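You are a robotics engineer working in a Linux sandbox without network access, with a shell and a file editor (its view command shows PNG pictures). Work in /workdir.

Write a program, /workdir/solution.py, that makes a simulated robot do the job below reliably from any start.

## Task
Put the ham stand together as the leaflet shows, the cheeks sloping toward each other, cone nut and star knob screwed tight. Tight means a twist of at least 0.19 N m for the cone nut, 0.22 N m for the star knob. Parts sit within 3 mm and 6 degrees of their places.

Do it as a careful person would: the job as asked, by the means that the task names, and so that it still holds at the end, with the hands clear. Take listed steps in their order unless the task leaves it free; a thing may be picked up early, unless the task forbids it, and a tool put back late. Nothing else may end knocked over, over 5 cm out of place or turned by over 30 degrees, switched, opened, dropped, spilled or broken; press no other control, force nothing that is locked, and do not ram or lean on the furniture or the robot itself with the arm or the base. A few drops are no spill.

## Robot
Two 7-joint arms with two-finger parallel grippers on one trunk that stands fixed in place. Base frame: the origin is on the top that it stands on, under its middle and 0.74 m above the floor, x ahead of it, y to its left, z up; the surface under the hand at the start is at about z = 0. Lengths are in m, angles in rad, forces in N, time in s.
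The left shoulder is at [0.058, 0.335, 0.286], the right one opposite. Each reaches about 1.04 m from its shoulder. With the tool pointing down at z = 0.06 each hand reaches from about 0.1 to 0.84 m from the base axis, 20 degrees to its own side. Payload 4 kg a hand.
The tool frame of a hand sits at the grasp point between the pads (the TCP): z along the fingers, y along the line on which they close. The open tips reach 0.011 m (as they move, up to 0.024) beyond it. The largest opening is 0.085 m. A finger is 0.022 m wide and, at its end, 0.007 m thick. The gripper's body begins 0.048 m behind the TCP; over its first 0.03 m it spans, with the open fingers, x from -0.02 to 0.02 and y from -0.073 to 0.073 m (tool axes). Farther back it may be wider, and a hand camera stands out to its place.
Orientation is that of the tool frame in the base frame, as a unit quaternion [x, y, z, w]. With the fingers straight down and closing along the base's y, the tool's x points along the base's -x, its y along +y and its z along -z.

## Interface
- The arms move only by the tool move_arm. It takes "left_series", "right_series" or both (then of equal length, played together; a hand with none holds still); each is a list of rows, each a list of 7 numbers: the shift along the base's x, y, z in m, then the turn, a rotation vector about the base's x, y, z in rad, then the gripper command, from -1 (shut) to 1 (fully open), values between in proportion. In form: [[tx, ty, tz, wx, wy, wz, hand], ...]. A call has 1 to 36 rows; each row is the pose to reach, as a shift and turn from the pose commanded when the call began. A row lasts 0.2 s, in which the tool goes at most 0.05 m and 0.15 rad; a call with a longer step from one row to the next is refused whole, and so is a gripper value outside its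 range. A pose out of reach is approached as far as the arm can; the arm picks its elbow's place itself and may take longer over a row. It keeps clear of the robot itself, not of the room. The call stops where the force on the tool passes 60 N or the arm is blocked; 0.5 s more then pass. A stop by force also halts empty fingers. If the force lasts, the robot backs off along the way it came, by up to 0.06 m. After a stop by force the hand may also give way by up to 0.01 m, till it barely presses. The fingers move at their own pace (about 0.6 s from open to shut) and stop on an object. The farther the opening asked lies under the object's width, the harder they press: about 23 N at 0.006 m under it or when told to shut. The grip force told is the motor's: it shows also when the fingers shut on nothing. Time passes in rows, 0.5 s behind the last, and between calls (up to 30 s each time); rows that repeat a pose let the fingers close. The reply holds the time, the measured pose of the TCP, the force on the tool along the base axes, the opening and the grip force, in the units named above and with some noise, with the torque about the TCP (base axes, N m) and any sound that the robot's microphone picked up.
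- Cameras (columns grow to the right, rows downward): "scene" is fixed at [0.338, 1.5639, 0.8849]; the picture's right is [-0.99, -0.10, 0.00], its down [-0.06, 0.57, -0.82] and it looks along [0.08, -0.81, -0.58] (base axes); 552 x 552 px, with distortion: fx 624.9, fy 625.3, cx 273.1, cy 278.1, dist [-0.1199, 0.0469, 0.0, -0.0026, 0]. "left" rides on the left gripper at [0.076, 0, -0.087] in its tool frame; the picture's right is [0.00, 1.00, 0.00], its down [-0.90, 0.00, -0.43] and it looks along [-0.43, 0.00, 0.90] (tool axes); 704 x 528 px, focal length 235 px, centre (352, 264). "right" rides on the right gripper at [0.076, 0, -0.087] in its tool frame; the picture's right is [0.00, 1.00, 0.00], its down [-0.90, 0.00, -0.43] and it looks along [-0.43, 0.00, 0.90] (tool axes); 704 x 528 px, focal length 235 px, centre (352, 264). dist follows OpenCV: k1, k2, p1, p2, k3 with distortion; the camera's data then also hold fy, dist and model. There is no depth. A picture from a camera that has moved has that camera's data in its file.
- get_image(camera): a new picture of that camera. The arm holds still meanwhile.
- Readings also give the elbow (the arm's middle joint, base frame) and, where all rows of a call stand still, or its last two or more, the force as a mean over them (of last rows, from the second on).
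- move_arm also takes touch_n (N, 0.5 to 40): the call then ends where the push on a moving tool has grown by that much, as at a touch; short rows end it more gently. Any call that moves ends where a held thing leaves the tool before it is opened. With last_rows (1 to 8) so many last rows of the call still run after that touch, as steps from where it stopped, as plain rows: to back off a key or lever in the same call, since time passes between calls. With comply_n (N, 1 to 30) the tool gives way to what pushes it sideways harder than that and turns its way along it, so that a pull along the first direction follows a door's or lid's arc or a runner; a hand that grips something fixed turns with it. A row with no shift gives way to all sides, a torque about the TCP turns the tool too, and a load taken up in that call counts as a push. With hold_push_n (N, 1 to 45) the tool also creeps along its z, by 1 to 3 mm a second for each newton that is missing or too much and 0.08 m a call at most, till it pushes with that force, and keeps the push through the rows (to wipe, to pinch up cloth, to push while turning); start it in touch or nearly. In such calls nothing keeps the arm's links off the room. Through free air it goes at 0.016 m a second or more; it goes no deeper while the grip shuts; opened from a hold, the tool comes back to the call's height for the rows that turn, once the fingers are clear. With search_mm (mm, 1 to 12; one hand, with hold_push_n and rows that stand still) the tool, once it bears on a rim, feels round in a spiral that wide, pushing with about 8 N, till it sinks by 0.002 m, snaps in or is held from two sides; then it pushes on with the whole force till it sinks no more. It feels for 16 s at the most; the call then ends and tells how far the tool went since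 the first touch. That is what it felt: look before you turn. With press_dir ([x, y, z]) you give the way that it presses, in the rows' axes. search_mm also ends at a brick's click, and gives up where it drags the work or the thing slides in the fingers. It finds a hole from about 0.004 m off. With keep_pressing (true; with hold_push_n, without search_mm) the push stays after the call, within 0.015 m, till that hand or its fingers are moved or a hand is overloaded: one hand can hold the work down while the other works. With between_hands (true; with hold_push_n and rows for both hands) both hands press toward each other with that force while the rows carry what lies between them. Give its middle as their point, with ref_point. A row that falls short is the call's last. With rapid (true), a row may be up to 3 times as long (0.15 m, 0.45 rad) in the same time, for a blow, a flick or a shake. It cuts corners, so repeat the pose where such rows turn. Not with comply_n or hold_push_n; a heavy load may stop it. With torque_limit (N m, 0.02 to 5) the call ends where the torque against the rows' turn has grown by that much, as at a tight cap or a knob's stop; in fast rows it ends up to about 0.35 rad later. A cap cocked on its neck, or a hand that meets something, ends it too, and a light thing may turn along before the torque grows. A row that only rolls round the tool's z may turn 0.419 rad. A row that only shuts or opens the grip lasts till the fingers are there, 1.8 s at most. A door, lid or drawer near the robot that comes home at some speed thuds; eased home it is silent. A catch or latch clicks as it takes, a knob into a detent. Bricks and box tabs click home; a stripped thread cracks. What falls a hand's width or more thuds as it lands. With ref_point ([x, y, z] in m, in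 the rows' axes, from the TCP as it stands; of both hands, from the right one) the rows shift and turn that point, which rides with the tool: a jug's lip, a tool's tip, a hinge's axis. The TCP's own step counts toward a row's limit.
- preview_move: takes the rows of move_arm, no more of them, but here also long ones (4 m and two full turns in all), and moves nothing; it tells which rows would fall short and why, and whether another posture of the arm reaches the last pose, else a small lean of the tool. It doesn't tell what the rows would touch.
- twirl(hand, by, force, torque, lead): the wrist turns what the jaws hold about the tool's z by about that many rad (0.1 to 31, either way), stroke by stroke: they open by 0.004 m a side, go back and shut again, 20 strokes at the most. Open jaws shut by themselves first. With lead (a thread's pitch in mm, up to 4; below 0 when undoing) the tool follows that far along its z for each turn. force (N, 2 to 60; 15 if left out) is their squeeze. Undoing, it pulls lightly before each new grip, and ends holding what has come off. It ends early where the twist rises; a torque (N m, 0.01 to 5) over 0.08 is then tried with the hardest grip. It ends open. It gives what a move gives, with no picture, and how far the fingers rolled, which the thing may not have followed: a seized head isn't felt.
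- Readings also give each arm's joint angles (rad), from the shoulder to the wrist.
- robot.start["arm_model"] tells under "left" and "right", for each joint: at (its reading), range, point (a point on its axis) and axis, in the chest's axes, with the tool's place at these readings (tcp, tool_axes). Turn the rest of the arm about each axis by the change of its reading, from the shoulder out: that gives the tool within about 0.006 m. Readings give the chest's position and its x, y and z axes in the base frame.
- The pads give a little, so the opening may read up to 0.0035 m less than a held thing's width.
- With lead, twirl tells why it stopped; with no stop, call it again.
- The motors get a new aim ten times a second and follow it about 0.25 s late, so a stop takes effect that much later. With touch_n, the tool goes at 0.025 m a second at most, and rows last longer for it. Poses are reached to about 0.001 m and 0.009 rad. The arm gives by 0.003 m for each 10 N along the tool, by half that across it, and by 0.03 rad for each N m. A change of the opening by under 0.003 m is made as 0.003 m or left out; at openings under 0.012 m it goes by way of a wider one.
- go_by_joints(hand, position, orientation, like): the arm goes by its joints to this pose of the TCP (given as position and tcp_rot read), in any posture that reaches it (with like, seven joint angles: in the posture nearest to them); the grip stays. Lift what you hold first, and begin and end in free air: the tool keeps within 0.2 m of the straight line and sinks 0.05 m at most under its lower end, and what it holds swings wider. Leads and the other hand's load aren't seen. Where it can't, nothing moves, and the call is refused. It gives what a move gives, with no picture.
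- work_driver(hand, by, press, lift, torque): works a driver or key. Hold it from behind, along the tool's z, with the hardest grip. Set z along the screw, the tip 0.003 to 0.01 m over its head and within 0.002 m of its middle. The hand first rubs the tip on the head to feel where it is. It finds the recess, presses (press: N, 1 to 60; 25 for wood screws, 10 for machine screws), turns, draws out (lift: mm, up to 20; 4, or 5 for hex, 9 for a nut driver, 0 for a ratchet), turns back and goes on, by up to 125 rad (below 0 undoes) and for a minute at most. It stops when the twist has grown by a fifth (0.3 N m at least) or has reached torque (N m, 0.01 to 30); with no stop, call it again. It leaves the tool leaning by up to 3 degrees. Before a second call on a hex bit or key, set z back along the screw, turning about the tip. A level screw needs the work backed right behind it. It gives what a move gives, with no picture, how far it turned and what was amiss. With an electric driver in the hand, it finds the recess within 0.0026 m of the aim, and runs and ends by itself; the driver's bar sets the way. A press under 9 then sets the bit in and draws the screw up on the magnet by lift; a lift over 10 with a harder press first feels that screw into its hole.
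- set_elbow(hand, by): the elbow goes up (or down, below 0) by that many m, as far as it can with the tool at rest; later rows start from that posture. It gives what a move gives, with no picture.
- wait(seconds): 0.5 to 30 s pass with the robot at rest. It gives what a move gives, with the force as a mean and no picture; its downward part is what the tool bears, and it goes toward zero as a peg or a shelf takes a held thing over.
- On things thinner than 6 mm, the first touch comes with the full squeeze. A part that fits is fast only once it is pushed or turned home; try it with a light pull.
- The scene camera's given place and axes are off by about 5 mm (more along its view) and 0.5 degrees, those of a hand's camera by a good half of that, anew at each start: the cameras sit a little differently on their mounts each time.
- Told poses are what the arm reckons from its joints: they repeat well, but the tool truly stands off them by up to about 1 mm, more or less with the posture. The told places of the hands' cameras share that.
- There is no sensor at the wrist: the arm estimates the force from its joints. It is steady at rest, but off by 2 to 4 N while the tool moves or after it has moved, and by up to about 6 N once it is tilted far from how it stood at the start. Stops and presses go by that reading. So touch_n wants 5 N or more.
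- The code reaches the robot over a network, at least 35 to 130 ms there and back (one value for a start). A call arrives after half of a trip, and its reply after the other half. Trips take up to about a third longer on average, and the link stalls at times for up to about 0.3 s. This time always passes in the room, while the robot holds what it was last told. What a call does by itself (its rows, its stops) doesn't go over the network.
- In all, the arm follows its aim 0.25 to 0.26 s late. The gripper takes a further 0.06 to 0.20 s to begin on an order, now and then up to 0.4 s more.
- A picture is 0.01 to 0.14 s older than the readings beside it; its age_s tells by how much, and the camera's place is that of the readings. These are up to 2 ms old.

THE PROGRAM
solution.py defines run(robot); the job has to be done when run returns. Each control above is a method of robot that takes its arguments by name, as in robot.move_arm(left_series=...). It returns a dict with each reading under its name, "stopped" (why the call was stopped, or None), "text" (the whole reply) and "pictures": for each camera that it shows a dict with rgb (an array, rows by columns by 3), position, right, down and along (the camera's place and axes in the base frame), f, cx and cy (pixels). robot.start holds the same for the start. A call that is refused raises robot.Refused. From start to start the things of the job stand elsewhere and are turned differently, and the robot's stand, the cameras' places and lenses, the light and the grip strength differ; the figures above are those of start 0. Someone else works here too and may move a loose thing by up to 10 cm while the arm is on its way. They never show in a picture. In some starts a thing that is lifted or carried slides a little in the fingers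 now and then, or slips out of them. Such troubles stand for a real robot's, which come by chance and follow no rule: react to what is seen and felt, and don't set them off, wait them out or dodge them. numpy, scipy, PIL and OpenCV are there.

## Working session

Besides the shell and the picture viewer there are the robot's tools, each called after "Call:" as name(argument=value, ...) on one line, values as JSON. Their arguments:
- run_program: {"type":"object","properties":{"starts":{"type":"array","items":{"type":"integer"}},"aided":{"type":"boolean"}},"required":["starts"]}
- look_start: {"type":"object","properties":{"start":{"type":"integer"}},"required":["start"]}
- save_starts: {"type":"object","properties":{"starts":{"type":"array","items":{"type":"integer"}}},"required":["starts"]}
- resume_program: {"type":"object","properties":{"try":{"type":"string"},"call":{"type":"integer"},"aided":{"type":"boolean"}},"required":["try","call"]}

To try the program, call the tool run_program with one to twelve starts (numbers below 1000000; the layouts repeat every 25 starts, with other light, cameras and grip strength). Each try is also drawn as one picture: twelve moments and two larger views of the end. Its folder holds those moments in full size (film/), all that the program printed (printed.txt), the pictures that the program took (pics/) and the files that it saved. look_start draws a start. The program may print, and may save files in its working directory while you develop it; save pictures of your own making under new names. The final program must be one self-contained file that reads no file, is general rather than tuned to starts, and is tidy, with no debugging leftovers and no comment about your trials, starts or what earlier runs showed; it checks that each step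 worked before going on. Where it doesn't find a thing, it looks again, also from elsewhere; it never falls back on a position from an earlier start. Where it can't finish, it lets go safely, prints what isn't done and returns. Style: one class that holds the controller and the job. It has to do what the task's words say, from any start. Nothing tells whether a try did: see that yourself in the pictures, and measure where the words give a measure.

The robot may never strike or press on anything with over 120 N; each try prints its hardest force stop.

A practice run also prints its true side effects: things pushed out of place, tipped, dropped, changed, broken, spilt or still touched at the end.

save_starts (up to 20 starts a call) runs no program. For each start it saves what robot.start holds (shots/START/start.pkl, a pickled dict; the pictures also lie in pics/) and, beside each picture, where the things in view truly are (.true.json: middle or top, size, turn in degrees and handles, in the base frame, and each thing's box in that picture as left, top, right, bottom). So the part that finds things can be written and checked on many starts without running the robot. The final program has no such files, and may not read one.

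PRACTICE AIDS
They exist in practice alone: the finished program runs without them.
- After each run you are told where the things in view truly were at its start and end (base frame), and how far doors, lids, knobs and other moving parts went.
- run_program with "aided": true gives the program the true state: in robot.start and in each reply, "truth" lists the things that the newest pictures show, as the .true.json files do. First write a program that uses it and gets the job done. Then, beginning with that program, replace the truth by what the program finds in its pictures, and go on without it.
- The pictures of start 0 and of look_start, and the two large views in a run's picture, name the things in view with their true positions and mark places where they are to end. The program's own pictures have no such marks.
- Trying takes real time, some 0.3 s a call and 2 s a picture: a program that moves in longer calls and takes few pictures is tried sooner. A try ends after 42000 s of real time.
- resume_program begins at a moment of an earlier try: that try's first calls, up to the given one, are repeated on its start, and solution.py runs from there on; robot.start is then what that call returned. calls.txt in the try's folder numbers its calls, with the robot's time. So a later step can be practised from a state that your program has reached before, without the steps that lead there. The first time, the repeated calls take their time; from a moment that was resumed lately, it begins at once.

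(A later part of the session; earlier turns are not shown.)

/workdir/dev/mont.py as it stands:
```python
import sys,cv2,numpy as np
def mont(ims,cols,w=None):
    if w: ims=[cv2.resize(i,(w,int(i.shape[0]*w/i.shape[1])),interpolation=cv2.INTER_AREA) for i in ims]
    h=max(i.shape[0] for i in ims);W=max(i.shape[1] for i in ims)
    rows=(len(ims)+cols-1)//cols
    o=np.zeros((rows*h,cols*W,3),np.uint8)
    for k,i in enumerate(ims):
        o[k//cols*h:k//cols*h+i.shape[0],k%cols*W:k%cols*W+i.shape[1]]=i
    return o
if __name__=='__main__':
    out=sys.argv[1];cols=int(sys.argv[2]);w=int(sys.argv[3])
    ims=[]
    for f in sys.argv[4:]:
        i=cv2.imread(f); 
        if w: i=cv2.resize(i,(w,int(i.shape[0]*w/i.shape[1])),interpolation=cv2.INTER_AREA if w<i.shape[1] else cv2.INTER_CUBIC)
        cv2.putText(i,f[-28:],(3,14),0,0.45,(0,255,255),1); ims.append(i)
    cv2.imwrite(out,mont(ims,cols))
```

```bash
cd /workdir && cat dev/src/c_vision.py dev/src/d_motion.py
```

```text
# ---------------------------------------------------------------- seeing

def make_view(picture):
    """A picture as a pinhole view: its told place, its lens and its brightness and colour planes."""
    rgb = np.asarray(picture["rgb"], np.uint8)
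    focal, centre = picture["f"], np.array([picture["cx"], picture["cy"]]) - 0.5
    if picture.get("dist") is not None:
        lens = np.array([[focal, 0, centre[0]], [0, picture.get("fy", focal), centre[1]], [0, 0, 1]])
        ideal = np.array([[focal, 0, centre[0]], [0, focal, centre[1]], [0, 0, 1]])
        rgb = cv2.undistort(rgb, lens, np.asarray(picture["dist"], float), None, ideal)
    told = pose(picture["position"])
    axes = np.column_stack([picture["right"], picture["down"], picture["along"]])
    told[:3, :3] = Rotation.from_matrix(axes).as_matrix()
    red, green, blue = cv2.split(cv2.GaussianBlur(rgb.astype(np.float32), (0, 0), 0.7))
    planes = np.dstack([(red + green + blue) / 3, 0.9 * (red - blue), 1.1 * green - 0.55 * (red + blue)])
    return Record(rgb=rgb, planes=planes, focal=focal, centre=centre, told=told, mount=np.eye(4), screens=[])


def eye_of(view):
    return view.told @ view.mount


def project(view, local):
    """Pixels of points given in the camera's frame, and whether they lie in the picture."""
    pixels = view.centre + view.focal * local[..., :2] / np.maximum(local[..., 2:], 1e-3)
    height, width = view.rgb.shape[:2]
    inside = (local[..., 2] > 0.02) & (pixels > 3).all(-1) & (pixels < (width - 4, height - 4)).all(-1)
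    return pixels, inside


def sample(image, pixels):
    pixels = pixels.astype(np.float32)
    return cv2.remap(image, pixels[..., 0], pixels[..., 1], cv2.INTER_LINEAR, borderMode=cv2.BORDER_REPLICATE)


def screened(points, eye, planes, skin=0.0):
    """Whether a convex solid, grown by skin, stands between each point and the eye."""
    start = points @ planes[:, :3].T + planes[:, 3] - skin
    rate = (eye - points) @ planes[:, :3].T
    crossing = -start / np.where(np.abs(rate) < 1e-12, 1e-12, rate)
    enters = np.where(rate < 0, crossing, 0).max(axis=1).clip(0)
    leaves = np.where(rate >= 0, crossing, 1).min(axis=1).clip(None, 1)
    return enters < leaves


def visible_edges(model, place, view, spacing=3.0):
    """Points along the edges of a model that a view can show, with their directions and edge numbers."""
    eye = (inverse(place) @ eye_of(view))[:3, 3]
    middles = model.ends.mean(axis=1)
    facing = dot(model.normals, unit(eye - middles)[:, None]) > 0.02
    outline = facing[:, 0] != facing[:, 1]
    spans = model.ends[:, 1] - model.ends[:, 0]
    pixels = view.focal * length(np.cross(spans, unit(eye - middles))) / length(eye - middles)
    counts = np.where(outline | (model.sharp & facing[:, 0]), np.ceil(pixels / spacing), 0).astype(int)
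    edge = np.repeat(np.arange(len(counts)), counts)
    share = (np.arange(len(edge)) - np.repeat(np.cumsum(counts) - counts, counts) + 0.5) / counts[edge]
    points = model.ends[edge, 0] + share[:, None] * spans[edge]
    seen = project(view, carry(inverse(eye_of(view)) @ place, points))[1]
    for index, planes in enumerate(model.planes):
        seen &= (model.owner[edge] == index) | ~screened(points, eye, planes, 0.05 * MM)
    for frame, solids, skin in view.screens:
        local = inverse(frame) @ place
        for planes in solids:
            seen[seen] = ~screened(carry(local, points[seen]), carry(local, eye[None])[0], planes, skin)
    edge = edge[seen]
    return Record(points=points[seen], along=unit(spans[edge]), edge=edge, share=share[seen],
                  weight=(pixels[edge] / counts[edge] / spacing), outline=outline[edge])


def nearest_edges(view, pixels, normals, reach):
    """For each pixel, how far along its normal the picture's edge lies, and how clear that edge is (0 to 1)."""
    steps = np.arange(-2 * int(reach) - 3, 2 * int(reach) + 4) * 0.5
    line = pixels[:, None] + steps[:, None] * normals[:, None]
    aside = normals[:, None, ::-1] * (1, -1)
    profile = sum(sample(view.planes, line + shift * aside) for shift in (-1, 0, 1)) / 3
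    slope = length(profile[:, 2:] - profile[:, :-2])
    before, peak, after = slope[:, :-2], slope[:, 1:-1], slope[:, 2:]
    contrast = peak / (profile[:, 2:-2, 0] + 40)
    clear = np.where((peak > before) & (peak >= after), contrast ** 2 / (contrast ** 2 + 0.035 ** 2), 0)
    merit = clear * contrast ** 0.25 * np.exp(-0.5 * (steps[2:-2] / (0.7 * reach)) ** 2)
    best = np.arange(len(pixels)), merit.argmax(axis=1)
    bend = np.minimum(before[best] - 2 * peak[best] + after[best], -1e-6)
    between = (0.25 * (before[best] - after[best]) / bend).clip(-0.25, 0.25)
    return steps[2:-2][best[1]] + between, clear[best]


def edge_terms(model, place, view, reach):
    """Gaps between a model's edges and the picture's, and their rates for a twist of the camera."""
    edges = visible_edges(model, place, view)
    if len(edges.points) < 5:
        return None
    frame = inverse(eye_of(view)) @ place
    local = carry(frame, edges.points)
    pixels = project(view, local)[0]
    normals = unit(project(view, carry(frame, edges.points + 1e-4 * edges.along))[0] - pixels)[:, ::-1] * (1, -1)
    edges.gap, edges.clear = nearest_edges(view, pixels, normals, reach)
    depth = local[:, 2:]
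    pull = view.focal / depth * np.column_stack([normals, -dot(normals, local[:, :2] / depth)])
    edges.rates = np.hstack([pull, np.cross(local, pull)])
    edges.pixels, edges.across = pixels, normals
    return edges


def twist_map(frame):
    """Takes a twist (shift, turn) about a frame's origin and axes into the frame's parent."""
    axes, origin = frame[:3, :3], frame[:3, 3]
    return np.block([[axes, np.cross(origin, axes.T).T], [np.zeros((3, 3)), axes]])


def fit(model, place, views, freedom, pivot=None, reaches=(6, 4, 3, 2, 2, 2), calibrate=False):
    """Moves a model till its edges lie on those of the views.

    freedom gives the doubt of the first guess, as three shifts and three turns about pivot.
    With calibrate, the mount that the views share is corrected too.
    Returns the place and the share of its edges that the pictures confirm.
    """
    pivot = pose(place[:3, 3]) if pivot is None else pivot
    doubt = np.concatenate([freedom, MOUNT_DOUBT if calibrate else []])
    moved, support = np.zeros(len(doubt)), 0.0
    for reach in reaches:
        rates, gaps, weights, clear = [], [], [], []
        for view in views:
            terms = edge_terms(model, place, view, reach)
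            if terms is not None:
                own = terms.rates @ twist_map(inverse(eye_of(view)) @ pivot)
                rates.append(np.hstack([own, -terms.rates]) if calibrate else own)
                gaps.append(terms.gap)
                weights.append(terms.weight)
                clear.append(terms.clear)
        if not rates:
            return place, 0.0
        rates, (gaps, weights, clear) = np.vstack(rates) * doubt, map(np.concatenate, (gaps, weights, clear))
        step = np.zeros(len(doubt))
        for scale in (reach, 0.5 * reach, 0.3 * reach, 0.3 * reach):
            trust = weights * clear / (1 + ((gaps - rates @ step) / scale) ** 2) ** 2
            step = np.linalg.solve(rates.T * trust @ rates + np.eye(len(doubt)), rates.T @ (trust * gaps) - moved)
        moved += step
        support = np.average(clear * np.exp(-0.5 * (gaps - rates @ step) ** 2), weights=weights)
        step = step * doubt
        place = pivot @ pose(step[:3], step[3:6]) @ inverse(pivot) @ place
        if calibrate:
            views[0].mount[:] = views[0].mount @ pose(step[6:9], step[9:])
    return place, support


MOUNT_DOUBT = (0.004, 0.004, 0.004, 0.008, 0.008, 0.008)


# ---------------------------------------------------------------- the arms

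HANDS = ("left", "right")
UPPER_ARM, FOREARM, WRIST_TO_TCP, FULL_OPENING = 0.4208, 0.3143, 0.3095, 0.085
CAMERA = pose((0.076, 0, -0.087), (0, -0.442, 0)) @ spin(np.pi / 2)
MAST = hulls([lathe((52, 0), (52, 90), count=12), box((-160, 60), 64, (85, 120)),
              np.vstack([box((-45, 5), 30, (110, 120)), box((-300, -170), 60, (690, 700))])])
COLUMN = hulls([lathe((55, 0), (55, 345), count=12)])


def posture(shoulder, tools):
    """Elbow, wrist and last joint of an arm with its elbow up, and its slack: below 0 it is out of its range."""
    along = tools[..., :3, 2]
    wrist = tools[..., :3, 3] - WRIST_TO_TCP * along
    stretch, line = length(wrist - shoulder), unit(wrist - shoulder)
    side = unit(np.cross(Z, line))
    out = (UPPER_ARM ** 2 - FOREARM ** 2 + stretch ** 2) / (2 * stretch)
    rise = np.sqrt((UPPER_ARM ** 2 - out ** 2).clip(0))
    elbow = shoulder + out[..., None] * line + rise[..., None] * np.cross(line, side)
    forearm = unit(wrist - elbow)
    hinge = unit(np.cross(forearm, along))
    bend, twist = np.arccos(dot(forearm, along).clip(-1, 1)), np.arccos(dot(side, hinge).clip(-1, 1))
    roll = np.arctan2(dot(np.cross(hinge, -tools[..., :3, 1]), along), dot(hinge, -tools[..., :3, 1]))
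    slack = np.min([(0.730 - stretch) / 0.04, (stretch - 0.25) / 0.04, (bend - 0.25) / 0.25, (1.98 - bend) / 0.25,
                    (2.0 - twist) / 0.4, (2.9 - np.abs(roll)) / 0.4,
                    (length((wrist - shoulder)[..., :2]) - 0.13) / 0.06], axis=0)
    return Record(elbow=elbow, wrist=wrist, roll=roll, slack=slack)


def to_polar(shoulder, tool):
    """A tool pose as the wrist's bearing and distance, the TCP's height, the tool's lean (2) and its roll."""
    arm = posture(shoulder, tool)
    bearing = heading(arm.wrist - shoulder)
    local = (spin(-bearing) @ tool)[:3, :3]
    lean = unit(np.cross(-Z, local[:, 2])) * np.arccos(np.clip(-local[2, 2], -1, 1))
    roll = heading(Rotation.from_rotvec(-lean).apply(local[:, 0]))
    roll -= 2 * np.pi * np.round((roll + arm.roll) / (2 * np.pi))
    return np.array([bearing, length((arm.wrist - shoulder)[:2]), tool[2, 3], lean[0], lean[1], roll])


def from_polar(shoulder, polar):
    tools = spin(polar[:, 0]) @ pose(turn=polar[:, [3, 4, 4]] * (1, 1, 0)) @ spin(polar[:, 5]) @ spin(np.pi, X)
    outward = np.column_stack([np.cos(polar[:, 0]), np.sin(polar[:, 0])])
    tools[:, :2, 3] = shoulder[:2] + polar[:, 1:2] * outward + WRIST_TO_TCP * tools[:, :2, 2]
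    tools[:, 2, 3] = polar[:, 2]
    return tools


def polar_span(change):
    """About how far the hand moves, in m, for a change of polar coordinates."""
    return length(change * (0.6, 1, 1, 0.3, 0.3, 0.2))


def polar_path(stations):
    legs = [np.linspace(start, end, int(polar_span(end - start) / 0.012) + 2)[1:]
            for start, end in zip(stations, stations[1:])]
    return np.vstack([stations[0], *legs])


def detours(first, last, chance):
    """Stations between two polar poses: the direct way, ways at several heights, then ways drawn by chance."""
    def lifted(polar, height):
        height = max(height, polar[2])
        rise = height + WRIST_TO_TCP * np.cos(length(polar[3:5])) - 0.286
        return np.array([polar[0], min(polar[1], np.sqrt(max(0.72 ** 2 - rise ** 2, 0.04))), height, *polar[3:]])

    yield [first, last]
    for height in (0.3, 0.38, 0.46, 0.24, 0.19, 0.14, 0.0):
        yield [first, lifted(first, height), lifted(last, height), last]
    while True:
        middle = first + chance.uniform(size=6) * (last - first) + chance.normal(size=6) * (0.2, 0.1, 0, 0.2, 0.2, 0.3)
        heights = chance.uniform(0.05, 0.5, size=3)
        yield [first, lifted(first, heights[0]), lifted(middle, heights[1]), lifted(last, heights[2]), last]


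def paced(tools, step):
    """Rows along a path, at most a step apart, that start and end gently."""
    tools = np.array(tools)
    ways = np.maximum(length(np.diff(tools[:, :3, 3], axis=0)), length(turn_between(tools[:-1], tools[1:])) / 3)
    along = np.append(0, np.cumsum(ways + 1e-9))
    count = int(along[-1] / step) + 3
    speeds = np.minimum(np.minimum(np.arange(count), np.arange(count)[::-1]) + 1, 3)
    at = (np.cumsum(speeds) / speeds.sum() * along[-1]).clip(None, along[-1])
    turns = Slerp(along, Rotation.from_matrix(tools[:, :3, :3]))(at).as_rotvec()
    return pose(np.column_stack([np.interp(at, along, tools[:, axis, 3]) for axis in range(3)]), turns)


def straight(start, end, step=0.01):
    """Poses from one to another, the first left out."""
    shift, turn = end[:3, 3] - start[:3, 3], turn_between(start, end)
    count = int(max(length(shift) / step, length(turn) / (4 * step))) + 1
    share = np.arange(1, count + 1)[:, None] / count
    tools = pose(turn=share * turn) @ start
    tools[:, :3, 3] = start[:3, 3] + share * shift
    return tools


def hand_balls(opening):
    """The hand as balls (x, y, z, radius) in the tool's frame."""
    tip, half = fingertip(opening), opening / 2
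    balls = [(0, 0, z, 0.04) for z in (-0.11, -0.14, -0.17, -0.2, -0.24)]
    balls += [(0, 0, -0.3, 0.06), (0.083, 0, -0.095, 0.026), (-0.038, 0, -0.095, 0.028), (0.068, 0, -0.149, 0.022)]
    for side in (1, -1):
        balls += [(0, side * 0.02, -0.07, 0.022), (0.068, side * 0.03, -0.149, 0.022)]
        balls += [(x, side * (half + y), tip, 0) for x in (-0.0105, 0.0105) for y in (0, 0.007)]
        balls += [(x, side * (half + 0.004), tip - back, 0.004)
                  for x in (-0.007, 0, 0.007) for back in (0.004, 0.012, 0.02, 0.028)]
        knuckles = np.linspace((half + 0.013, tip - 0.038), (0.054 + 0.12 * opening, -0.06 - 0.2 * opening), 5)
        balls += [(x, side * y, z, 0.01) for x in (-0.01, 0.01) for y, z in knuckles]
    return np.array(balls)


def hand_screens(opening):
    """The hand as solids that hide things from its own camera."""
    tip, half = fingertip(opening) / MM, opening / 2 / MM
    solids = [box(42, 150, (-110, -40))]
    for side in (1, -1):
        solids.append(box(22, (half, half + 9), (tip - 38, tip)) * (1, side, 1))
        knuckle = box(38, (half - 3, half + 24), (tip - 52, tip - 33))
        solids.append(np.vstack([knuckle, box(40, (8, 73), (-80, -45))]) * (1, side, 1))
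    return shape(solids).planes


def limb_balls(shoulder, elbow, wrist):
    """Balls along an arm from its shoulder to its wrist, wider about the elbow, whose place is less sure."""
    share = np.linspace(0.15, 1, 7)[:, None]
    elbow, wrist = elbow[..., None, :], wrist[..., None, :]
    centres = np.concatenate([shoulder + share * (elbow - shoulder), wrist + share * (elbow - wrist)], axis=-2)
    return centres, 0.05 + 0.025 * np.tile(share[:, 0], 2)


def obstacle(frame, model):
    corners = np.vstack(model.solids)
    middle = (corners.min(axis=0) + corners.max(axis=0)) / 2
    return Record(into=inverse(frame), planes=model.planes, middle=carry(frame, middle[None])[0],
                  radius=length(corners - middle).max())


def clearance(centres, radii, obstacles, far=0.05):
    """For each set of balls, the least gap to the table and to the obstacles, up to far."""
    radii = np.broadcast_to(radii, centres.shape[:-1])
    gaps = np.minimum(centres[..., 2] - radii, far)
    for each in obstacles:
        near = length(centres - each.middle) < each.radius + radii + far
        if near.any():
            local = carry(each.into, centres[near])
            depth = np.min([(local @ planes[:, :3].T + planes[:, 3]).max(axis=1) for planes in each.planes], axis=0)
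            gaps[near] = np.minimum(gaps[near], depth - radii[near])
    return gaps.min(axis=-1)
```

```bash
cd /workdir && cat dev/src/e_control.py dev/src/f_finding.py dev/src/g_job.py
```

```text
# ---------------------------------------------------------------- the controller and the job

STAND_OFF, HOVER, RELEASE, REGRIP_COST = 0.08, 0.008, 0.009, 4.0


class HamStand:
    """Finds the parts of the ham stand and puts them together as the leaflet shows."""

    def __init__(self, robot):
        self.robot, self.state = robot, robot.start
        chest = np.array(robot.start["chest position"])
        self.shoulders = {hand: chest + np.array(robot.start["arm_model"][hand]["point"][0]) * (1, 1, 0)
                          for hand in HANDS}
        self.jaws = {hand: FULL_OPENING for hand in HANDS}
        self.loads = {hand: None for hand in HANDS}
        self.mounts = {camera: np.eye(4) for camera in HANDS + ("scene",)}
        self.calibrated, self.working = set(), None
        self.things = {}
        self.unseen = [obstacle(np.eye(4), hulls([box(3000, 3000, (0, 270))]))]
        self.chance = np.random.default_rng(0)

    # ------------------------------------------------------------ readings and plain moves

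    def order(self, control, **arguments):
        self.state = {**self.state, **getattr(self.robot, control)(**arguments)}
        return self.state["stopped"]

    def tool(self, hand):
        return pose(self.state[hand + "_position"], Rotation.from_quat(self.state[hand + "_tcp_rot"]).as_rotvec())

    def opening(self, hand):
        return self.state[hand + "_gripper_width"]

    def force(self, hand):
        return np.array(self.state[hand + "_wrist_force"])

    def rows(self, hand, moves, **options):
        """One call of move_arm; moves are shifts and turns from where the hand stands."""
        command = 2 * self.jaws[hand] / FULL_OPENING - 1
        series = [[*map(float, move), float(command)] for move in moves]
        return self.order("move_arm", **{hand + "_series": series}, **options)

    def play(self, hand, tools, rest=0, **options):
        """Runs the tool through poses, and lets it rest at the last one for some rows."""
        start = self.tool(hand)
        moves = list(np.hstack([tools[:, :3, 3] - start[:3, 3], turn_between(start, tools)]))
        return self.rows(hand, moves + moves[-1:] * rest, **options)

    def glide(self, hand, goal, step=0.015, rest=0, **options):
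        """Moves the tool straight to a pose nearby."""
        start = self.tool(hand)
        return self.play(hand, paced([start, *straight(start, goal)], step), rest, **options)

    def nudge(self, hand, shift, step=0.005, rest=0, **options):
        """Shifts the pose that was last commanded, which under load is not quite the one that is read."""
        count = min(int(length(shift) / step) + 1, 30)
        moves = [np.append(shift * row / count, (0, 0, 0)) for row in range(1, count + 1)]
        return self.rows(hand, moves + moves[-1:] * rest, **options)

    def set_jaws(self, hand, opening):
        self.jaws[hand] = float(np.clip(opening, 0, FULL_OPENING))
        self.rows(hand, np.zeros((2, 6)))

    # ------------------------------------------------------------ moving through the room

    def obstacles(self, hand, without=()):
        """What an arm has to keep clear of: the mast, the other arm and the things that are known."""
        other = HANDS[hand == "left"]
        shoulder, tool = self.shoulders[other], self.tool(other)
        joints = [shoulder * (1, 1, 0), shoulder, np.array(self.state[other + "_elbow"]),
                  *carry(tool, np.outer((-WRIST_TO_TCP, -0.05), Z))]
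        limbs = [np.vstack([ball(size) + end / MM for end in ends])
                 for size, ends in zip((60, 65, 60, 100), zip(joints, joints[1:]))]
        limbs.append(carry(tool, box(50, 150, (-60, 25)) * MM) / MM)
        carried = [load.thing.name for load in self.loads.values() if load]
        return [obstacle(np.eye(4), MAST), obstacle(np.eye(4), hulls(limbs))] + [
            obstacle(thing.place, thing.kind.bulk) for thing in self.things.values()
            if thing.name not in (*without, *carried)]

    def room(self, hand, tools, balls, obstacles):
        """For each tool pose, the least gap that the hand and its arm keep, and the slack of the arm's joints."""
        shoulder = self.shoulders[hand]
        arm = posture(shoulder, tools)
        gaps = np.full(arm.slack.shape, -1.0)
        able = arm.slack > -0.3
        gaps[able] = np.minimum(
            clearance(carry(tools[able], balls[:, :3]), balls[:, 3],
                      obstacles + self.unseen + [obstacle(pose(shoulder * (1, 1, 0)), COLUMN)]),
            clearance(*limb_balls(shoulder, arm.elbow[able], arm.wrist[able]), obstacles))
        return gaps, arm.slack

    def body(self, hand):
        """The hand and what it carries, as balls in the tool's frame."""
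        load = self.loads[hand]
        balls = hand_balls(self.opening(hand))
        if load:
            points = carry(load.place, load.thing.kind.outline)
            balls = np.vstack([balls, np.column_stack([points, np.zeros(len(points))])])
        return balls

    def route(self, hand, goal):
        """The cheapest clear path to a tool pose, among some that rise, swing round the shoulder and sink."""
        shoulder, start = self.shoulders[hand], self.tool(hand)
        first, last = to_polar(shoulder, start), to_polar(shoulder, goal)
        balls, obstacles = self.body(hand), self.obstacles(hand)
        end_gaps, end_slack = self.room(hand, np.array([start, goal]), balls, obstacles)
        best, least = None, np.inf
        for count, stations in enumerate(detours(first, last, self.chance)):
            if count > (12 if best is not None else 400):
                break
            polar = polar_path(stations)
            tools, along = from_polar(shoulder, polar), np.append(0, np.cumsum(polar_span(np.diff(polar, axis=0))))
            to_ends = np.array([along, along[-1] - along])
            needed = (end_slack[:, None].clip(None, 0) - 0.02 + 3 * to_ends).min(axis=0).clip(None, 0)
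            if along[-1] > least or (posture(shoulder, tools).slack < needed).any():
                continue
            gaps = self.room(hand, tools, balls, obstacles)[0]
            if (gaps < (end_gaps[:, None] - 0.003 + 0.15 * to_ends).min(axis=0).clip(None, 0.02)).any():
                continue
            lowest = (carry(tools, balls[:, :3])[..., 2] - balls[:, 3]).min(axis=1)
            sideways = length(np.diff(tools[:, :2, 3], axis=0))
            height_cost = 6 * (lowest - 0.06).clip(0) if self.loads[hand] else 25 * (0.22 - lowest).clip(0)
            cost = along[-1] + sideways @ (height_cost + 100 * (0.05 - gaps))[1:]
            if cost < least:
                best, least = tools, cost
        return best

    def raise_elbow(self, hand):
        """Brings the elbow back up, where the paths were planned for it."""
        if length(posture(self.shoulders[hand], self.tool(hand)).elbow - self.state[hand + "_elbow"]) > 0.05:
            self.order("set_elbow", hand=hand, by=0.3)

    def travel(self, hand, goal):
        """Takes the hand through free air to a pose and lets it settle there. Tells whether it arrived."""
        for _ in range(4):
            self.raise_elbow(hand)
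            path = self.route(hand, goal)
            if path is None:
                return False
            path = paced(path, 0.03 if self.loads[hand] else 0.04)
            for leg in np.array_split(path, len(path) // 16 + 1):
                if self.play(hand, leg) or apart(self.tool(hand), leg[-1]) > 0.006:
                    break
                self.raise_elbow(hand)
            if apart(self.tool(hand), goal) < 0.006:
                self.play(hand, goal[None], rest=1)
                return True
        return False

    def park(self, hand):
        """Puts an idle hand out of the way, high up at its own side."""
        shoulder, side = self.shoulders[hand], 1 if hand == "left" else -1
        return any(self.travel(hand, from_polar(shoulder, np.array([[side * bearing, 0.35, 0.42, 0, 0, 0]]))[0])
                   for bearing in (1.3, 0.9, 0.5))

    # ------------------------------------------------------------ looking

    def look(self, camera):
        """A new view, which knows what the hand hides in it."""
        self.order("get_image", camera=camera)
        view = make_view(self.state["pictures"][camera])
        view.mount = self.mounts[camera]
        if camera in HANDS:
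            view.screens = [(self.tool(camera), hand_screens(self.opening(camera)), 0.002)]
        return view

    def among(self, view, thing):
        """A view in which the other known things hide what stands behind them."""
        others = [(other.place, other.kind.model.planes, 0.0005) for other in self.things.values() if other is not thing]
        return Record(**{**vars(view), "screens": view.screens + others})

    def viewpoints(self, hand, point, distance):
        """Tool poses from which the hand's camera faces a point, and what each one costs."""
        lean, bearing, roll, farther = np.reshape(np.meshgrid(
            (0, 0.3, 0.6), np.arange(8) * np.pi / 4, np.arange(12) * np.pi / 6, (1, 1.2, 1.5)), (4, -1))
        tools = spin(bearing) @ spin(lean, Y) @ spin(roll - bearing) @ spin(np.pi, X)
        eyes = tools @ CAMERA
        tools[:, :3, 3] = point - distance * farther[:, None] * eyes[:, :3, 2] - eyes[:, :3, 3]
        gaps, slack = self.room(hand, tools, self.body(hand), self.obstacles(hand))
        costs = np.where((gaps > 0.025) & (slack > 0.1), 4 * (farther - 1) + 1 - slack.clip(None, 1), np.inf)
        for thing in self.things.values():
            if length(thing.place[:2, 3] - point[:2]) > 0.03:
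                local = inverse(thing.place)
                for planes in thing.kind.bulk.planes:
                    costs += 3 * screened(carry(local, (tools @ CAMERA)[:, :3, 3]), carry(local, point[None])[0], planes)
        return tools, costs + 0.15 * length(turn_between(self.tool(hand), tools))

    def view_of(self, hand, point, distance, facing=-Z, earlier=()):
        """Takes the camera to face a point, as nearly along a direction as it can, and unlike earlier views."""
        tools, costs = self.viewpoints(hand, point, distance)
        eyes = tools @ CAMERA
        costs -= 3 * eyes[:, :3, 2] @ facing
        if earlier:
            costs -= np.min([length(turn_between(view.told, eyes) * (2, 2, 1)) for view in earlier], axis=0)
        for choice in np.argsort(costs)[:4]:
            if np.isfinite(costs[choice]) and self.travel(hand, tools[choice]):
                break
        return self.look(hand)

    def calibrate(self, hand):
        """Finds how the camera sits on the hand, from views of the board taken from several sides."""
        board = self.things["board"]
        views = []
        for _ in range(5):
            views.append(self.among(self.view_of(hand, board.place[:3, 3] + 0.04 * Z, 0.27, np.zeros(3), views), board))
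        board.place, support = fit(board.kind.model, board.place, views, (0.01, 0.01, 0.001, 0, 0, 0.05),
                                   reaches=(14, 10, 8, 6, 4, 3, 2, 2, 2, 2), calibrate=True)
        self.calibrated.add(hand)
        return support

    # ------------------------------------------------------------ finding things

    def track(self, thing, view):
        """Corrects a thing's place from a view. Tells whether the view confirms it."""
        freedom = (0.004, 0.004, 0.002, 0.01, 0.01, 0.05 * (len(thing.kind.twins) < 12 or thing.place[2, 2] < 0.9))
        place, support = fit(thing.kind.model, thing.place, [self.among(view, thing)], freedom)
        if support > 0.45:
            thing.place = place
        return support > 0.45

    def take_turn(self, hand):
        """Makes a hand the working one."""
        if hand != self.working:
            self.park(HANDS[hand == "left"])
            self.working = hand
        if hand not in self.calibrated:
            self.calibrate(hand)

    # ------------------------------------------------------------ planning a grip

    def strain(self, hand, thing, tools, opening):
        """What it costs to have the hand open round a thing at these poses; infinite where it can't be."""
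        costs = np.full(tools.shape[:-2], np.inf)
        able = (tools[..., 2, 3] - 0.1 * tools[..., 2, 2] > 0.05) & (posture(self.shoulders[hand], tools).slack > 0)
        both = np.stack([tools[able], tools[able] @ pose(-STAND_OFF * Z)])
        gaps, slack = self.room(hand, both, hand_balls(opening), self.obstacles(hand, [thing.name]))
        strain = 2 * (1 - slack).clip(0) ** 2 + 150 * (0.008 - gaps).clip(0) + 0.5 * (hand not in self.calibrated)
        costs[able] = np.where((gaps > 0.0003) & (slack > 0), strain, np.inf).max(axis=0)
        return costs

    def grip_costs(self, hand, thing, places, putting=False):
        """For each place, look-alike turn and grip of a thing, the cost of taking it there or of putting it there."""
        grips = thing.kind.grips
        tools = np.array([grip.held if putting else grip.tool for grip in grips])
        tools = pose(0.004 * putting * Z) @ places[..., None, None, :, :] @ thing.kind.twins[:, None] @ tools
        openings = np.array([grip.width + RELEASE if putting else grip.opening for grip in grips])
        costs = np.zeros(tools.shape[:-2])
        for opening in set(openings):
            costs[..., openings == opening] = self.strain(hand, thing, tools[..., openings == opening, :, :], opening)
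        return costs

    def seat(self, step):
        return self.things[step.parent].place @ step.seat

    def seat_costs(self, hand, thing, step):
        """The cost of seating a thing with each of its grips. A screwed part has to be held from straight above."""
        seats = np.array([pose(height * Z) @ self.seat(step) for height in (-0.002, step.travel + HOVER)])
        costs = self.grip_costs(hand, thing, seats, True).max(axis=0).min(axis=0)
        return costs + [np.inf if step.torque and grip.held[2, 2] > -0.99 else grip.cost for grip in thing.kind.grips]

    def free_spots(self, thing):
        """Places on the table with room round them, between the parts, where a thing can be set down."""
        others = [other for other in self.things.values() if other is not thing]
        corners = np.array([other.place[:2, 3] for other in self.things.values()] + [(0.3, 0)])
        spots = np.reshape(np.meshgrid(np.arange(0.2, 0.75, 0.03), np.arange(-0.7, 0.7, 0.03), 0.02), (3, -1)).T
        edges = ConvexHull(corners).equations
        spots = spots[(spots[:, :2] @ edges[:, :2].T + edges[:, 2]).max(axis=1) < 0]
        gaps = np.min([clearance(spots[:, None] + Z, 0, [obstacle(pose(Z) @ other.place, other.kind.bulk)], 0.12)
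                       for other in others], axis=0)
        reach = np.min([np.abs(length(spots - shoulder * (1, 1, 0)) - 0.48) for shoulder in self.shoulders.values()], axis=0)
        merit, chosen = np.where(gaps > thing.kind.outline[:, :2].max() + 0.015, gaps - 0.2 * reach, -np.inf), []
        while len(chosen) < 8 and np.isfinite(merit).any():
            chosen.append(spots[merit.argmax()] * (1, 1, 0))
            merit[length(spots - spots[merit.argmax()]) < 0.08] = -np.inf
        return np.array(chosen).reshape(-1, 3)

    def plan(self, thing, step):
        """The best hand and grip for a thing: straight to its seat, or else by way of stops on the table."""
        kind = thing.kind
        picks = np.array([self.grip_costs(hand, thing, thing.place) for hand in HANDS])
        onward = seats = np.array([self.seat_costs(hand, thing, step) for hand in HANDS])
        if (picks + seats[:, None]).min() > REGRIP_COST:
            turns = spin(np.arange(12) * np.pi / 6)
            stops = np.array([pose(spot) @ turn @ rest for spot in self.free_spots(thing) for rest in kind.rests
                              for turn in turns[:1 if len(kind.twins) >= 12 and rest[2, 2] > 0.99 else 12]])
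            puts, takes = (np.array([self.grip_costs(hand, thing, stops, putting).min(axis=1) for hand in HANDS])
                           for putting in (True, False))
            puts += REGRIP_COST + 0.3 * np.array([grip.cost for grip in kind.grips])
            for _ in range(3):
                by_stop = puts + (takes + onward[:, None]).min(axis=(0, 2))[:, None]
                onward = np.minimum(seats, by_stop.min(axis=1))
        costs = picks + onward[:, None]
        self.require(np.isfinite(costs.min()), f"no hand can take the {step.name} to its place")
        hand, twin, grip = np.unravel_index(costs.argmin(), costs.shape)
        stop = stops[by_stop[hand, :, grip].argmin()] if onward[hand, grip] < seats[hand, grip] else None
        return Record(cost=costs.min(), hand=HANDS[hand], twin=kind.twins[twin], grip=kind.grips[grip], stop=stop)

    # ------------------------------------------------------------ handling

    @staticmethod
    def require(condition, trouble):
        if not condition:
            raise RuntimeError(trouble)

    def pick(self, thing, step):
        """Takes a thing and lifts it clear. Returns the plan that the grip was chosen for."""
        for _ in range(5):
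            plan = self.plan(thing, step)
            hand, grip, expected = plan.hand, plan.grip, thing.place
            self.take_turn(hand)
            self.set_jaws(hand, max(grip.opening, 0.06))
            self.require(self.travel(hand, thing.place @ plan.twin @ grip.tool @ pose(-STAND_OFF * Z)),
                         f"the {hand} hand can't get to the {step.name}")
            if not self.track(thing, self.look(hand)):
                self.find(thing)
            elif apart(thing.place, expected) < 0.012:
                break
        else:
            raise RuntimeError(f"the {step.name} doesn't stay where it was seen")
        thing.place = thing.place @ plan.twin
        tool = thing.place @ grip.tool
        self.set_jaws(hand, grip.opening)
        self.glide(hand, tool @ pose(-0.06 * Z))
        self.require(not self.glide(hand, tool, touch_n=10), f"the way to the {step.name} is blocked")
        self.set_jaws(hand, 0)
        self.require(abs(self.opening(hand) - grip.width) < 0.005, f"the grip missed the {step.name}")
        self.loads[hand] = Record(thing=thing, grip=grip, place=inverse(grip.held))
        self.glide(hand, pose(0.045 * Z) @ tool, 0.008, rest=1)
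        self.check_load(hand, self.look(hand))
        return plan

    def check_load(self, hand, view):
        """Measures how the thing lies in the fingers now."""
        load, tool = self.loads[hand], self.tool(hand)
        place, support = fit(load.thing.kind.model, tool @ load.place, [view], (0.003, 0.001, 0.003, 0.02, 0.05, 0.02), tool)
        self.require(support > 0.4 and self.opening(hand) > load.grip.width - 0.003, "the thing has left the fingers")
        load.place, load.thing.place = inverse(tool) @ place, place

    def let_go(self, hand):
        """Opens the fingers and draws the hand back along them."""
        load = self.loads[hand]
        load.thing.place = self.tool(hand) @ load.place
        self.set_jaws(hand, load.grip.width + RELEASE)
        self.loads[hand] = None
        self.glide(hand, self.tool(hand) @ pose(-STAND_OFF * Z), 0.01, rest=1)

    def best_twin(self, hand, place):
        """Among the look-alike turns of a place, the one at which the carried thing is put down most easily."""
        load = self.loads[hand]
        places = place @ load.thing.kind.twins
        tools = pose(0.004 * Z) @ places @ inverse(load.place)
        costs = self.strain(hand, load.thing, tools, load.grip.width + RELEASE).clip(None, 100)
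        polar = np.array([to_polar(self.shoulders[hand], tool) for tool in (self.tool(hand), *tools)])
        return load.thing.kind.twins[np.argmin(costs + 0.5 * polar_span(polar[1:] - polar[0]))]

    def set_down(self, hand, stop):
        """Stands the carried thing on the table."""
        load, stop = self.loads[hand], stop @ self.best_twin(hand, stop)
        self.require(self.travel(hand, pose(0.03 * Z) @ stop @ inverse(load.place)), "the way to a free spot is blocked")
        self.check_load(hand, self.look(hand))
        self.glide(hand, pose(0.006 * Z) @ stop @ inverse(load.place))
        self.nudge(hand, -0.009 * Z, 0.001, touch_n=5)
        self.let_go(hand)

    def line_up(self, hand, step):
        """Brings the carried thing right over its seat, seeing both in one picture. Returns the seat."""
        load, parent = self.loads[hand], self.things[step.parent]
        twin, lift = self.best_twin(hand, self.seat(step)), pose((step.travel + HOVER) * Z)
        self.require(self.travel(hand, pose(0.03 * Z) @ lift @ self.seat(step) @ twin @ inverse(load.place)),
                     f"the {step.name} can't be carried to its place")
        for _ in range(4):
            view = self.look(hand)
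            self.check_load(hand, view)
            self.require(self.track(parent, view), f"the {step.parent} isn't where it was")
            seat = self.seat(step) @ twin
            if len(load.thing.kind.twins) >= 12:
                seat = seat @ spin(turn_between(seat, load.thing.place)[2])
            off = inverse(lift @ seat) @ load.thing.place
            if length(off[:3, 3] * (1, 1, 0.2)) < 0.0006 and length(turn_between(np.eye(4), off)) < 0.012:
                break
            self.glide(hand, lift @ seat @ inverse(load.place), 0.008, rest=1)
        return seat
```

```bash
cd /workdir && cat dev/aid.py dev/x1.py dev/x2.py dev/lib.py dev/plantest.py
```

```text
# ================================================================ development only
import pickle, time, traceback
np.set_printoptions(precision=4, suppress=True, linewidth=200)
TRUE_KINDS = {"ham stand board": "board", "stand post": "post", "stand arm": "arm", "hoof rest": "hoof", "side cheek": "cheek",
              "steel dish": "dish", "cone nut": "nut", "star knob": "knob", "cheek holder": "holder", "parts block": "block", "leaflet": "leaflet"}


def true_place(t):
    k = TRUE_KINDS[t["name"]]
    K = KINDS[k]
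    yaw = np.radians(t["yaw"] + (180 if k == "cheek" else 0))
    if k == "nut" and t["tilt"] > 45:
        return pose((*t["centre"][:2], 0), (0, 0, yaw)) @ K.rests[1]
    if k == "leaflet":
        return pose((*t["centre"][:2], 0), (0, 0, yaw))
    p = pose(t["centre"], (0, 0, yaw)) @ pose(-K.middle)
    if abs(p[2, 3]) < .0015: p[2, 3] = 0
    return p


def brief(T):
    return f"{T[:3,3].round(4)} z{T[:3,2].round(3)} yaw {np.degrees(heading(T[:3,0])):.2f}"


def overlay(pairs, view, size=420, pad=14, whole=False):
    P = []
    for model, place in pairs:
        e = visible_edges(model, place, view, 2.0)
        P.append(project(view, carry(inverse(eye_of(view)) @ place, e.points))[0])
    px = P[0]
    if not len(px) or whole: px = np.array([[0, 0], view.rgb.shape[1::-1]])
    c = (px.min(0) + px.max(0)) / 2; s = size / ((px.max(0) - px.min(0)).max() + 2 * pad)
    M = np.array([[s, 0, size / 2 - s * c[0]], [0, s, size / 2 - s * c[1]]])
    im = cv2.warpAffine(np.ascontiguousarray(view.rgb[..., ::-1]), M, (size, size), flags=cv2.INTER_CUBIC)
    for px, col in zip(P, [(0, 255, 0), (255, 0, 255), (0, 255, 255)] * 9):
        for p in px * s + M[:, 2]: cv2.circle(im, (int(p[0] * 16), int(p[1] * 16)), 12, col, -1, cv2.LINE_AA, 4)
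    return im


_fit = fit
SHOTS = []


def fit(model, place, views, freedom, *a, **k):
    new, support = _fit(model, place, views, freedom, *a, **k)
    if Dev.trace:
        name = [n for n, K in KINDS.items() if K.model is model][0]
        d = inverse(place) @ new
        print(f"     fit#{len(SHOTS)} {name} {support:.2f} {brief(new)} d {((new - place)[:3,3]*1000).round(1)} {np.degrees(turn_between(place,new)).round(1)}")
        im = overlay([(model, new)], views[-1], 320, 25); cv2.putText(im, f"{len(SHOTS)} {name} {support:.2f}", (3, 14), 0, .5, (0, 255, 255), 1); SHOTS.append(im)
    return new, support


_out = open("log.txt", "w") if __name__ == "<run_path>" else None
say = print


def print(*a, **k):
    say(*a, **k, file=_out, flush=True)


class Dev(HamStand):
    trace = False

    def find(self, thing):
        print("   FIND", thing.name); thing.place = true_place(self.truth[thing.name])

    def plan(self, thing, step):
        t = time.time(); p = super().plan(thing, step)
        print(f"   plan {step.name} {p.hand} cost {p.cost:.2f} grip {brief(p.grip.tool)} stop", None if p.stop is None else brief(p.stop), f"{time.time()-t:.1f}s")
        return p

    def tell(self, *names):
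        print("   TRUTH", [(n, self.truth[n]["centre"], self.truth[n]["yaw"], self.truth[n]["tilt"]) for n in names])

    loud = False

    def __init__(self, robot):
        super().__init__(robot)
        self.calls, self.pics, self.truth = 0, [], {}
        self.note_truth()

    def note_truth(self):
        for t in self.state.get("truth") or []:
            k = TRUE_KINDS.get(t["name"])
            if k == "cheek":
                old = [n for n in self.truth if n.startswith("cheek")]
                d = [np.linalg.norm(np.subtract(self.truth[n]["centre"], t["centre"])) for n in old]
                k = old[int(np.argmin(d))] if old and (min(d) < .02 or len(old) == 2) else "cheek" + str(len(old))
            if k: self.truth[k] = t

    def from_truth(self):
        for n, t in self.truth.items():
            self.things[n] = Record(name=n, kind=KINDS[TRUE_KINDS[t["name"]]], place=true_place(t))

    def order(self, control, **a):
        self.calls += 1
        r = super().order(control, **a)
        self.note_truth()
        hand = a.get("hand") or ("left" if "left_series" in a else "right")
        if control == "get_image":
            self.pics.append(dict(self.state["pictures"][a["camera"]], camera=a["camera"], truth=self.state.get("truth"), call=self.calls,
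                                  state={k: v for k, v in self.state.items() if k.startswith(("left_", "right_"))}))
        elif r or self.loud or ("reach" in self.state["text"] and control != "set_elbow") or control not in ("move_arm", "set_elbow") or len(a) > 1 + (control == "set_elbow"):
            extra = " | ".join(l for l in self.state["text"].split("\n") if not l.startswith(("left_", "right_", "chest", "clock", "left joints", "right joints")))
            print(f"  [{self.calls}] {control}", {k: v for k, v in a.items() if "series" not in k}, "t", self.state["clock"], self.state[hand + "_position"], "F", self.state[hand + "_wrist_force"],
                  "T", self.state[hand + "_wrist_torque"], "w", self.opening(hand), self.state[hand + "_grasp_force"], extra)
        return r

    def travel(self, hand, goal):
        t = time.time()
        ok = super().travel(hand, goal)
        print(f"  [{self.calls}] travel", hand, ok, brief(goal), self.state[hand + "_joint angles"], f"slack {posture(self.shoulders[hand], goal).slack:.2f} cpu {time.time()-t:.1f}")
        return ok

    def save(self, name="state"):
        pickle.dump({k: v for k, v in vars(self).items() if k not in ("robot", "state", "pics")}, open(f"{name}.pkl", "wb"))

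    def dump(self):
        pickle.dump(self.pics, open("pics.pkl", "wb")); pickle.dump(SHOTS, open("fits.pkl", "wb"))


def run(robot):
    j = Dev(robot); Dev.trace = True
    try:
        j.from_truth()
        hand = "left" if j.things["board"].place[1, 3] > 0 else "right"
        j.take_turn(hand); j.from_truth()
        for step, n in zip(STEPS, ["dish", "nut", "cheek0", "cheek1", "post", "arm", "knob", "hoof"]):
            t = j.things[n]; print("=====", n, j.calls); j.save(n)
            while True:
                p = j.pick(t, step); j.tell(n); hand = p.hand
                if p.stop is None: break
                j.set_down(hand, p.stop); j.track(t, j.look(hand)); j.tell(n)
            seat = j.line_up(hand, step); j.tell(n, step.parent)
            def depth(): d = inverse(seat) @ j.tool(hand) @ j.loads[hand].place; print("depth", brief(d)); return d[2, 3]
            j.nudge(hand, -(step.travel + HOVER + 0.003) * Z, 0.002, touch_n=6)
            d = depth()
            if step.torque:
                j.look(hand); j.tell(n)
                j.set_jaws(hand, j.loads[hand].grip.width + .009); j.look(hand); j.tell(n)
                for k in range(4):
                    j.order("twirl", hand=hand, by=12, lead=1.0, force=20, torque=0.28)
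                    j.look(hand); j.tell(n, "board"); depth()
                    if "twist" in j.state["text"]: break
            elif n != "dish":
                if d > step.travel - .003:
                    j.rows(hand, np.zeros((4, 6)), hold_push_n=12, search_mm=3, press_dir=[0, 0, -1]); depth()
                j.rows(hand, np.zeros((10, 6)), hold_push_n=30, press_dir=[0, 0, -1]); depth()
                j.look(hand); j.tell(n)
                j.nudge(hand, .006 * Z, rest=2, touch_n=20); depth()
            j.let_go(hand); t.place = seat
            j.track(t, j.look(hand)); j.tell(n, "board"); print("RESULT", brief(inverse(seat) @ t.place))
    finally:
        j.dump()


def run(robot):
    j = Dev(robot)
    try:
        for c, p in robot.start["pictures"].items():
            j.pics.append(dict(p, camera=c, truth=j.state["truth"], call=0, state={k: v for k, v in j.state.items() if k.startswith(("left_", "right_"))}))
        board = true_place(j.truth["board"])
        hand = "left" if board[1, 3] > 0 else "right"
        j.park(HANDS[hand == "left"])
        towards = unit((board[:3, 3] - j.shoulders[hand]) * (1, 1, 0))
        for k in (-2, -1, 0, 1, 2):
            j.view_of(hand, board[:3, 3] + 0.27 * spin(k * 1.2 * (1 if hand == "right" else -1))[:3, :3] @ towards, 0.42)
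        j.look("scene")
    finally:
        j.dump()
import glob,sys,os
for f in sorted(glob.glob('/workdir/dev/src/*.py')):
    pass
_src=''.join(open(f).read() for f in sorted(glob.glob('/workdir/dev/src/*.py')))+open('/workdir/dev/aid.py').read()
open('/tmp/_all.py','w').write(_src)
exec(compile(_src,'/tmp/_all.py','exec'))
from mont import mont
def rundir(n): return glob.glob(f'/workdir/runs/{n:03d}_*' if isinstance(n,int) else f'/workdir/runs/{n[0]:03d}_start{n[1]}')[0]
def pics(n): return pickle.load(open(rundir(n)+'/pics.pkl','rb'))
def saved(n,name='state'): return Record(**pickle.load(open(rundir(n)+f'/{name}.pkl','rb')))
def tool_of(p):
    h=p['camera'];return pose(p['state'][h+'_position'],Rotation.from_quat(p['state'][h+'_tcp_rot']).as_rotvec())
def view_of(p,mounts=None):
    v=make_view(p)
    if mounts is not None:v.mount=mounts[p['camera']]
    if p['camera'] in HANDS: v.screens=[(tool_of(p),hand_screens(p['state'][p['camera']+'_gripper_width']),0.002)]
    return v
def show(ims,cols,f='/workdir/v/a.png'): cv2.imwrite(f,mont(ims,cols))
import sys;sys.path.insert(0,'/workdir/dev')
from lib import *
import lib
from truth import load
class Fake:
    def __init__(s,st): s.start=st;s.st=dict(st);s.n=0
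    def move_arm(s,**a):
        for h in HANDS:
            if h+'_series' in a:
                R=np.array(a[h+'_series']);r=R[-1];s.n+=len(R)
                D=np.vstack([np.zeros(7),R]);assert len(R)<=36 and length(np.diff(D[:,:3],axis=0)).max()<.05
                T=pose(s.st[h+'_position'],(Rotation.from_rotvec(r[3:6])*Rotation.from_quat(s.st[h+'_tcp_rot'])).as_rotvec());T[:3,3]+=r[:3]
                s.st.update({h+'_position':T[:3,3],h+'_tcp_rot':Rotation.from_matrix(T[:3,:3]).as_quat(),h+'_gripper_width':(r[6]+1)*.0425,
                  h+'_elbow':posture(np.array([.06,.33 if h=='left' else -.33,.286]),T).elbow})
        return dict(s.st,text='',stopped=None)
    def set_elbow(s,**a): return dict(s.st,text='',stopped=None)
    def get_image(s,camera): return dict(text='',stopped=None,pictures=s.start['pictures'])
def put(j,hand,T):
    j.state=dict(j.state);j.state[hand+'_position']=T[:3,3];j.state[hand+'_tcp_rot']=Rotation.from_matrix(T[:3,:3]).as_quat();j.state[hand+'_elbow']=posture(j.shoulders[hand],T).elbow
def park(j,h): put(j,h,from_polar(j.shoulders[h],np.array([[1.3 if h=='left' else -1.3,.35,.42,0,0,0]]))[0])
def setup(s):
    T,st=load(s);st=dict(st,truth=T);j=Dev(Fake(st));j.from_truth();j.unseen=[]
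    for h in HANDS: park(j,h)
    j.calibrated={"left" if j.things["board"].place[1,3]>0 else "right"}
    return j
if __name__=='__main__':
  for s in map(int,sys.argv[1:]) if len(sys.argv)>1 else range(25):
    j=setup(s);out=[];used=set();t0=time.time()
    for step in STEPS:
        c=[t for t in j.things.values() if t.kind is KINDS[step.kind] and t.name not in used]
        if not c or step.parent not in j.things: out.append(step.kind+':?');continue
        t=c[0];used.add(t.name);txt=step.kind+':'
        for k in range(4):
            try:p=HamStand.plan(j,t,step)
            except RuntimeError: txt+='FAIL';break
            T=t.place@p.twin@p.grip.tool
            txt+=f"{p.hand[0]}{p.cost:.1f}/{np.degrees(np.arccos(-T[2,2].clip(-1,1))):.0f}"
            if p.stop is None:break
            t.place=p.stop;txt+='>'
        t.place=j.seat(step);out.append(txt)
    say(s,' '.join(out),f'{time.time()-t0:.0f}s')
```

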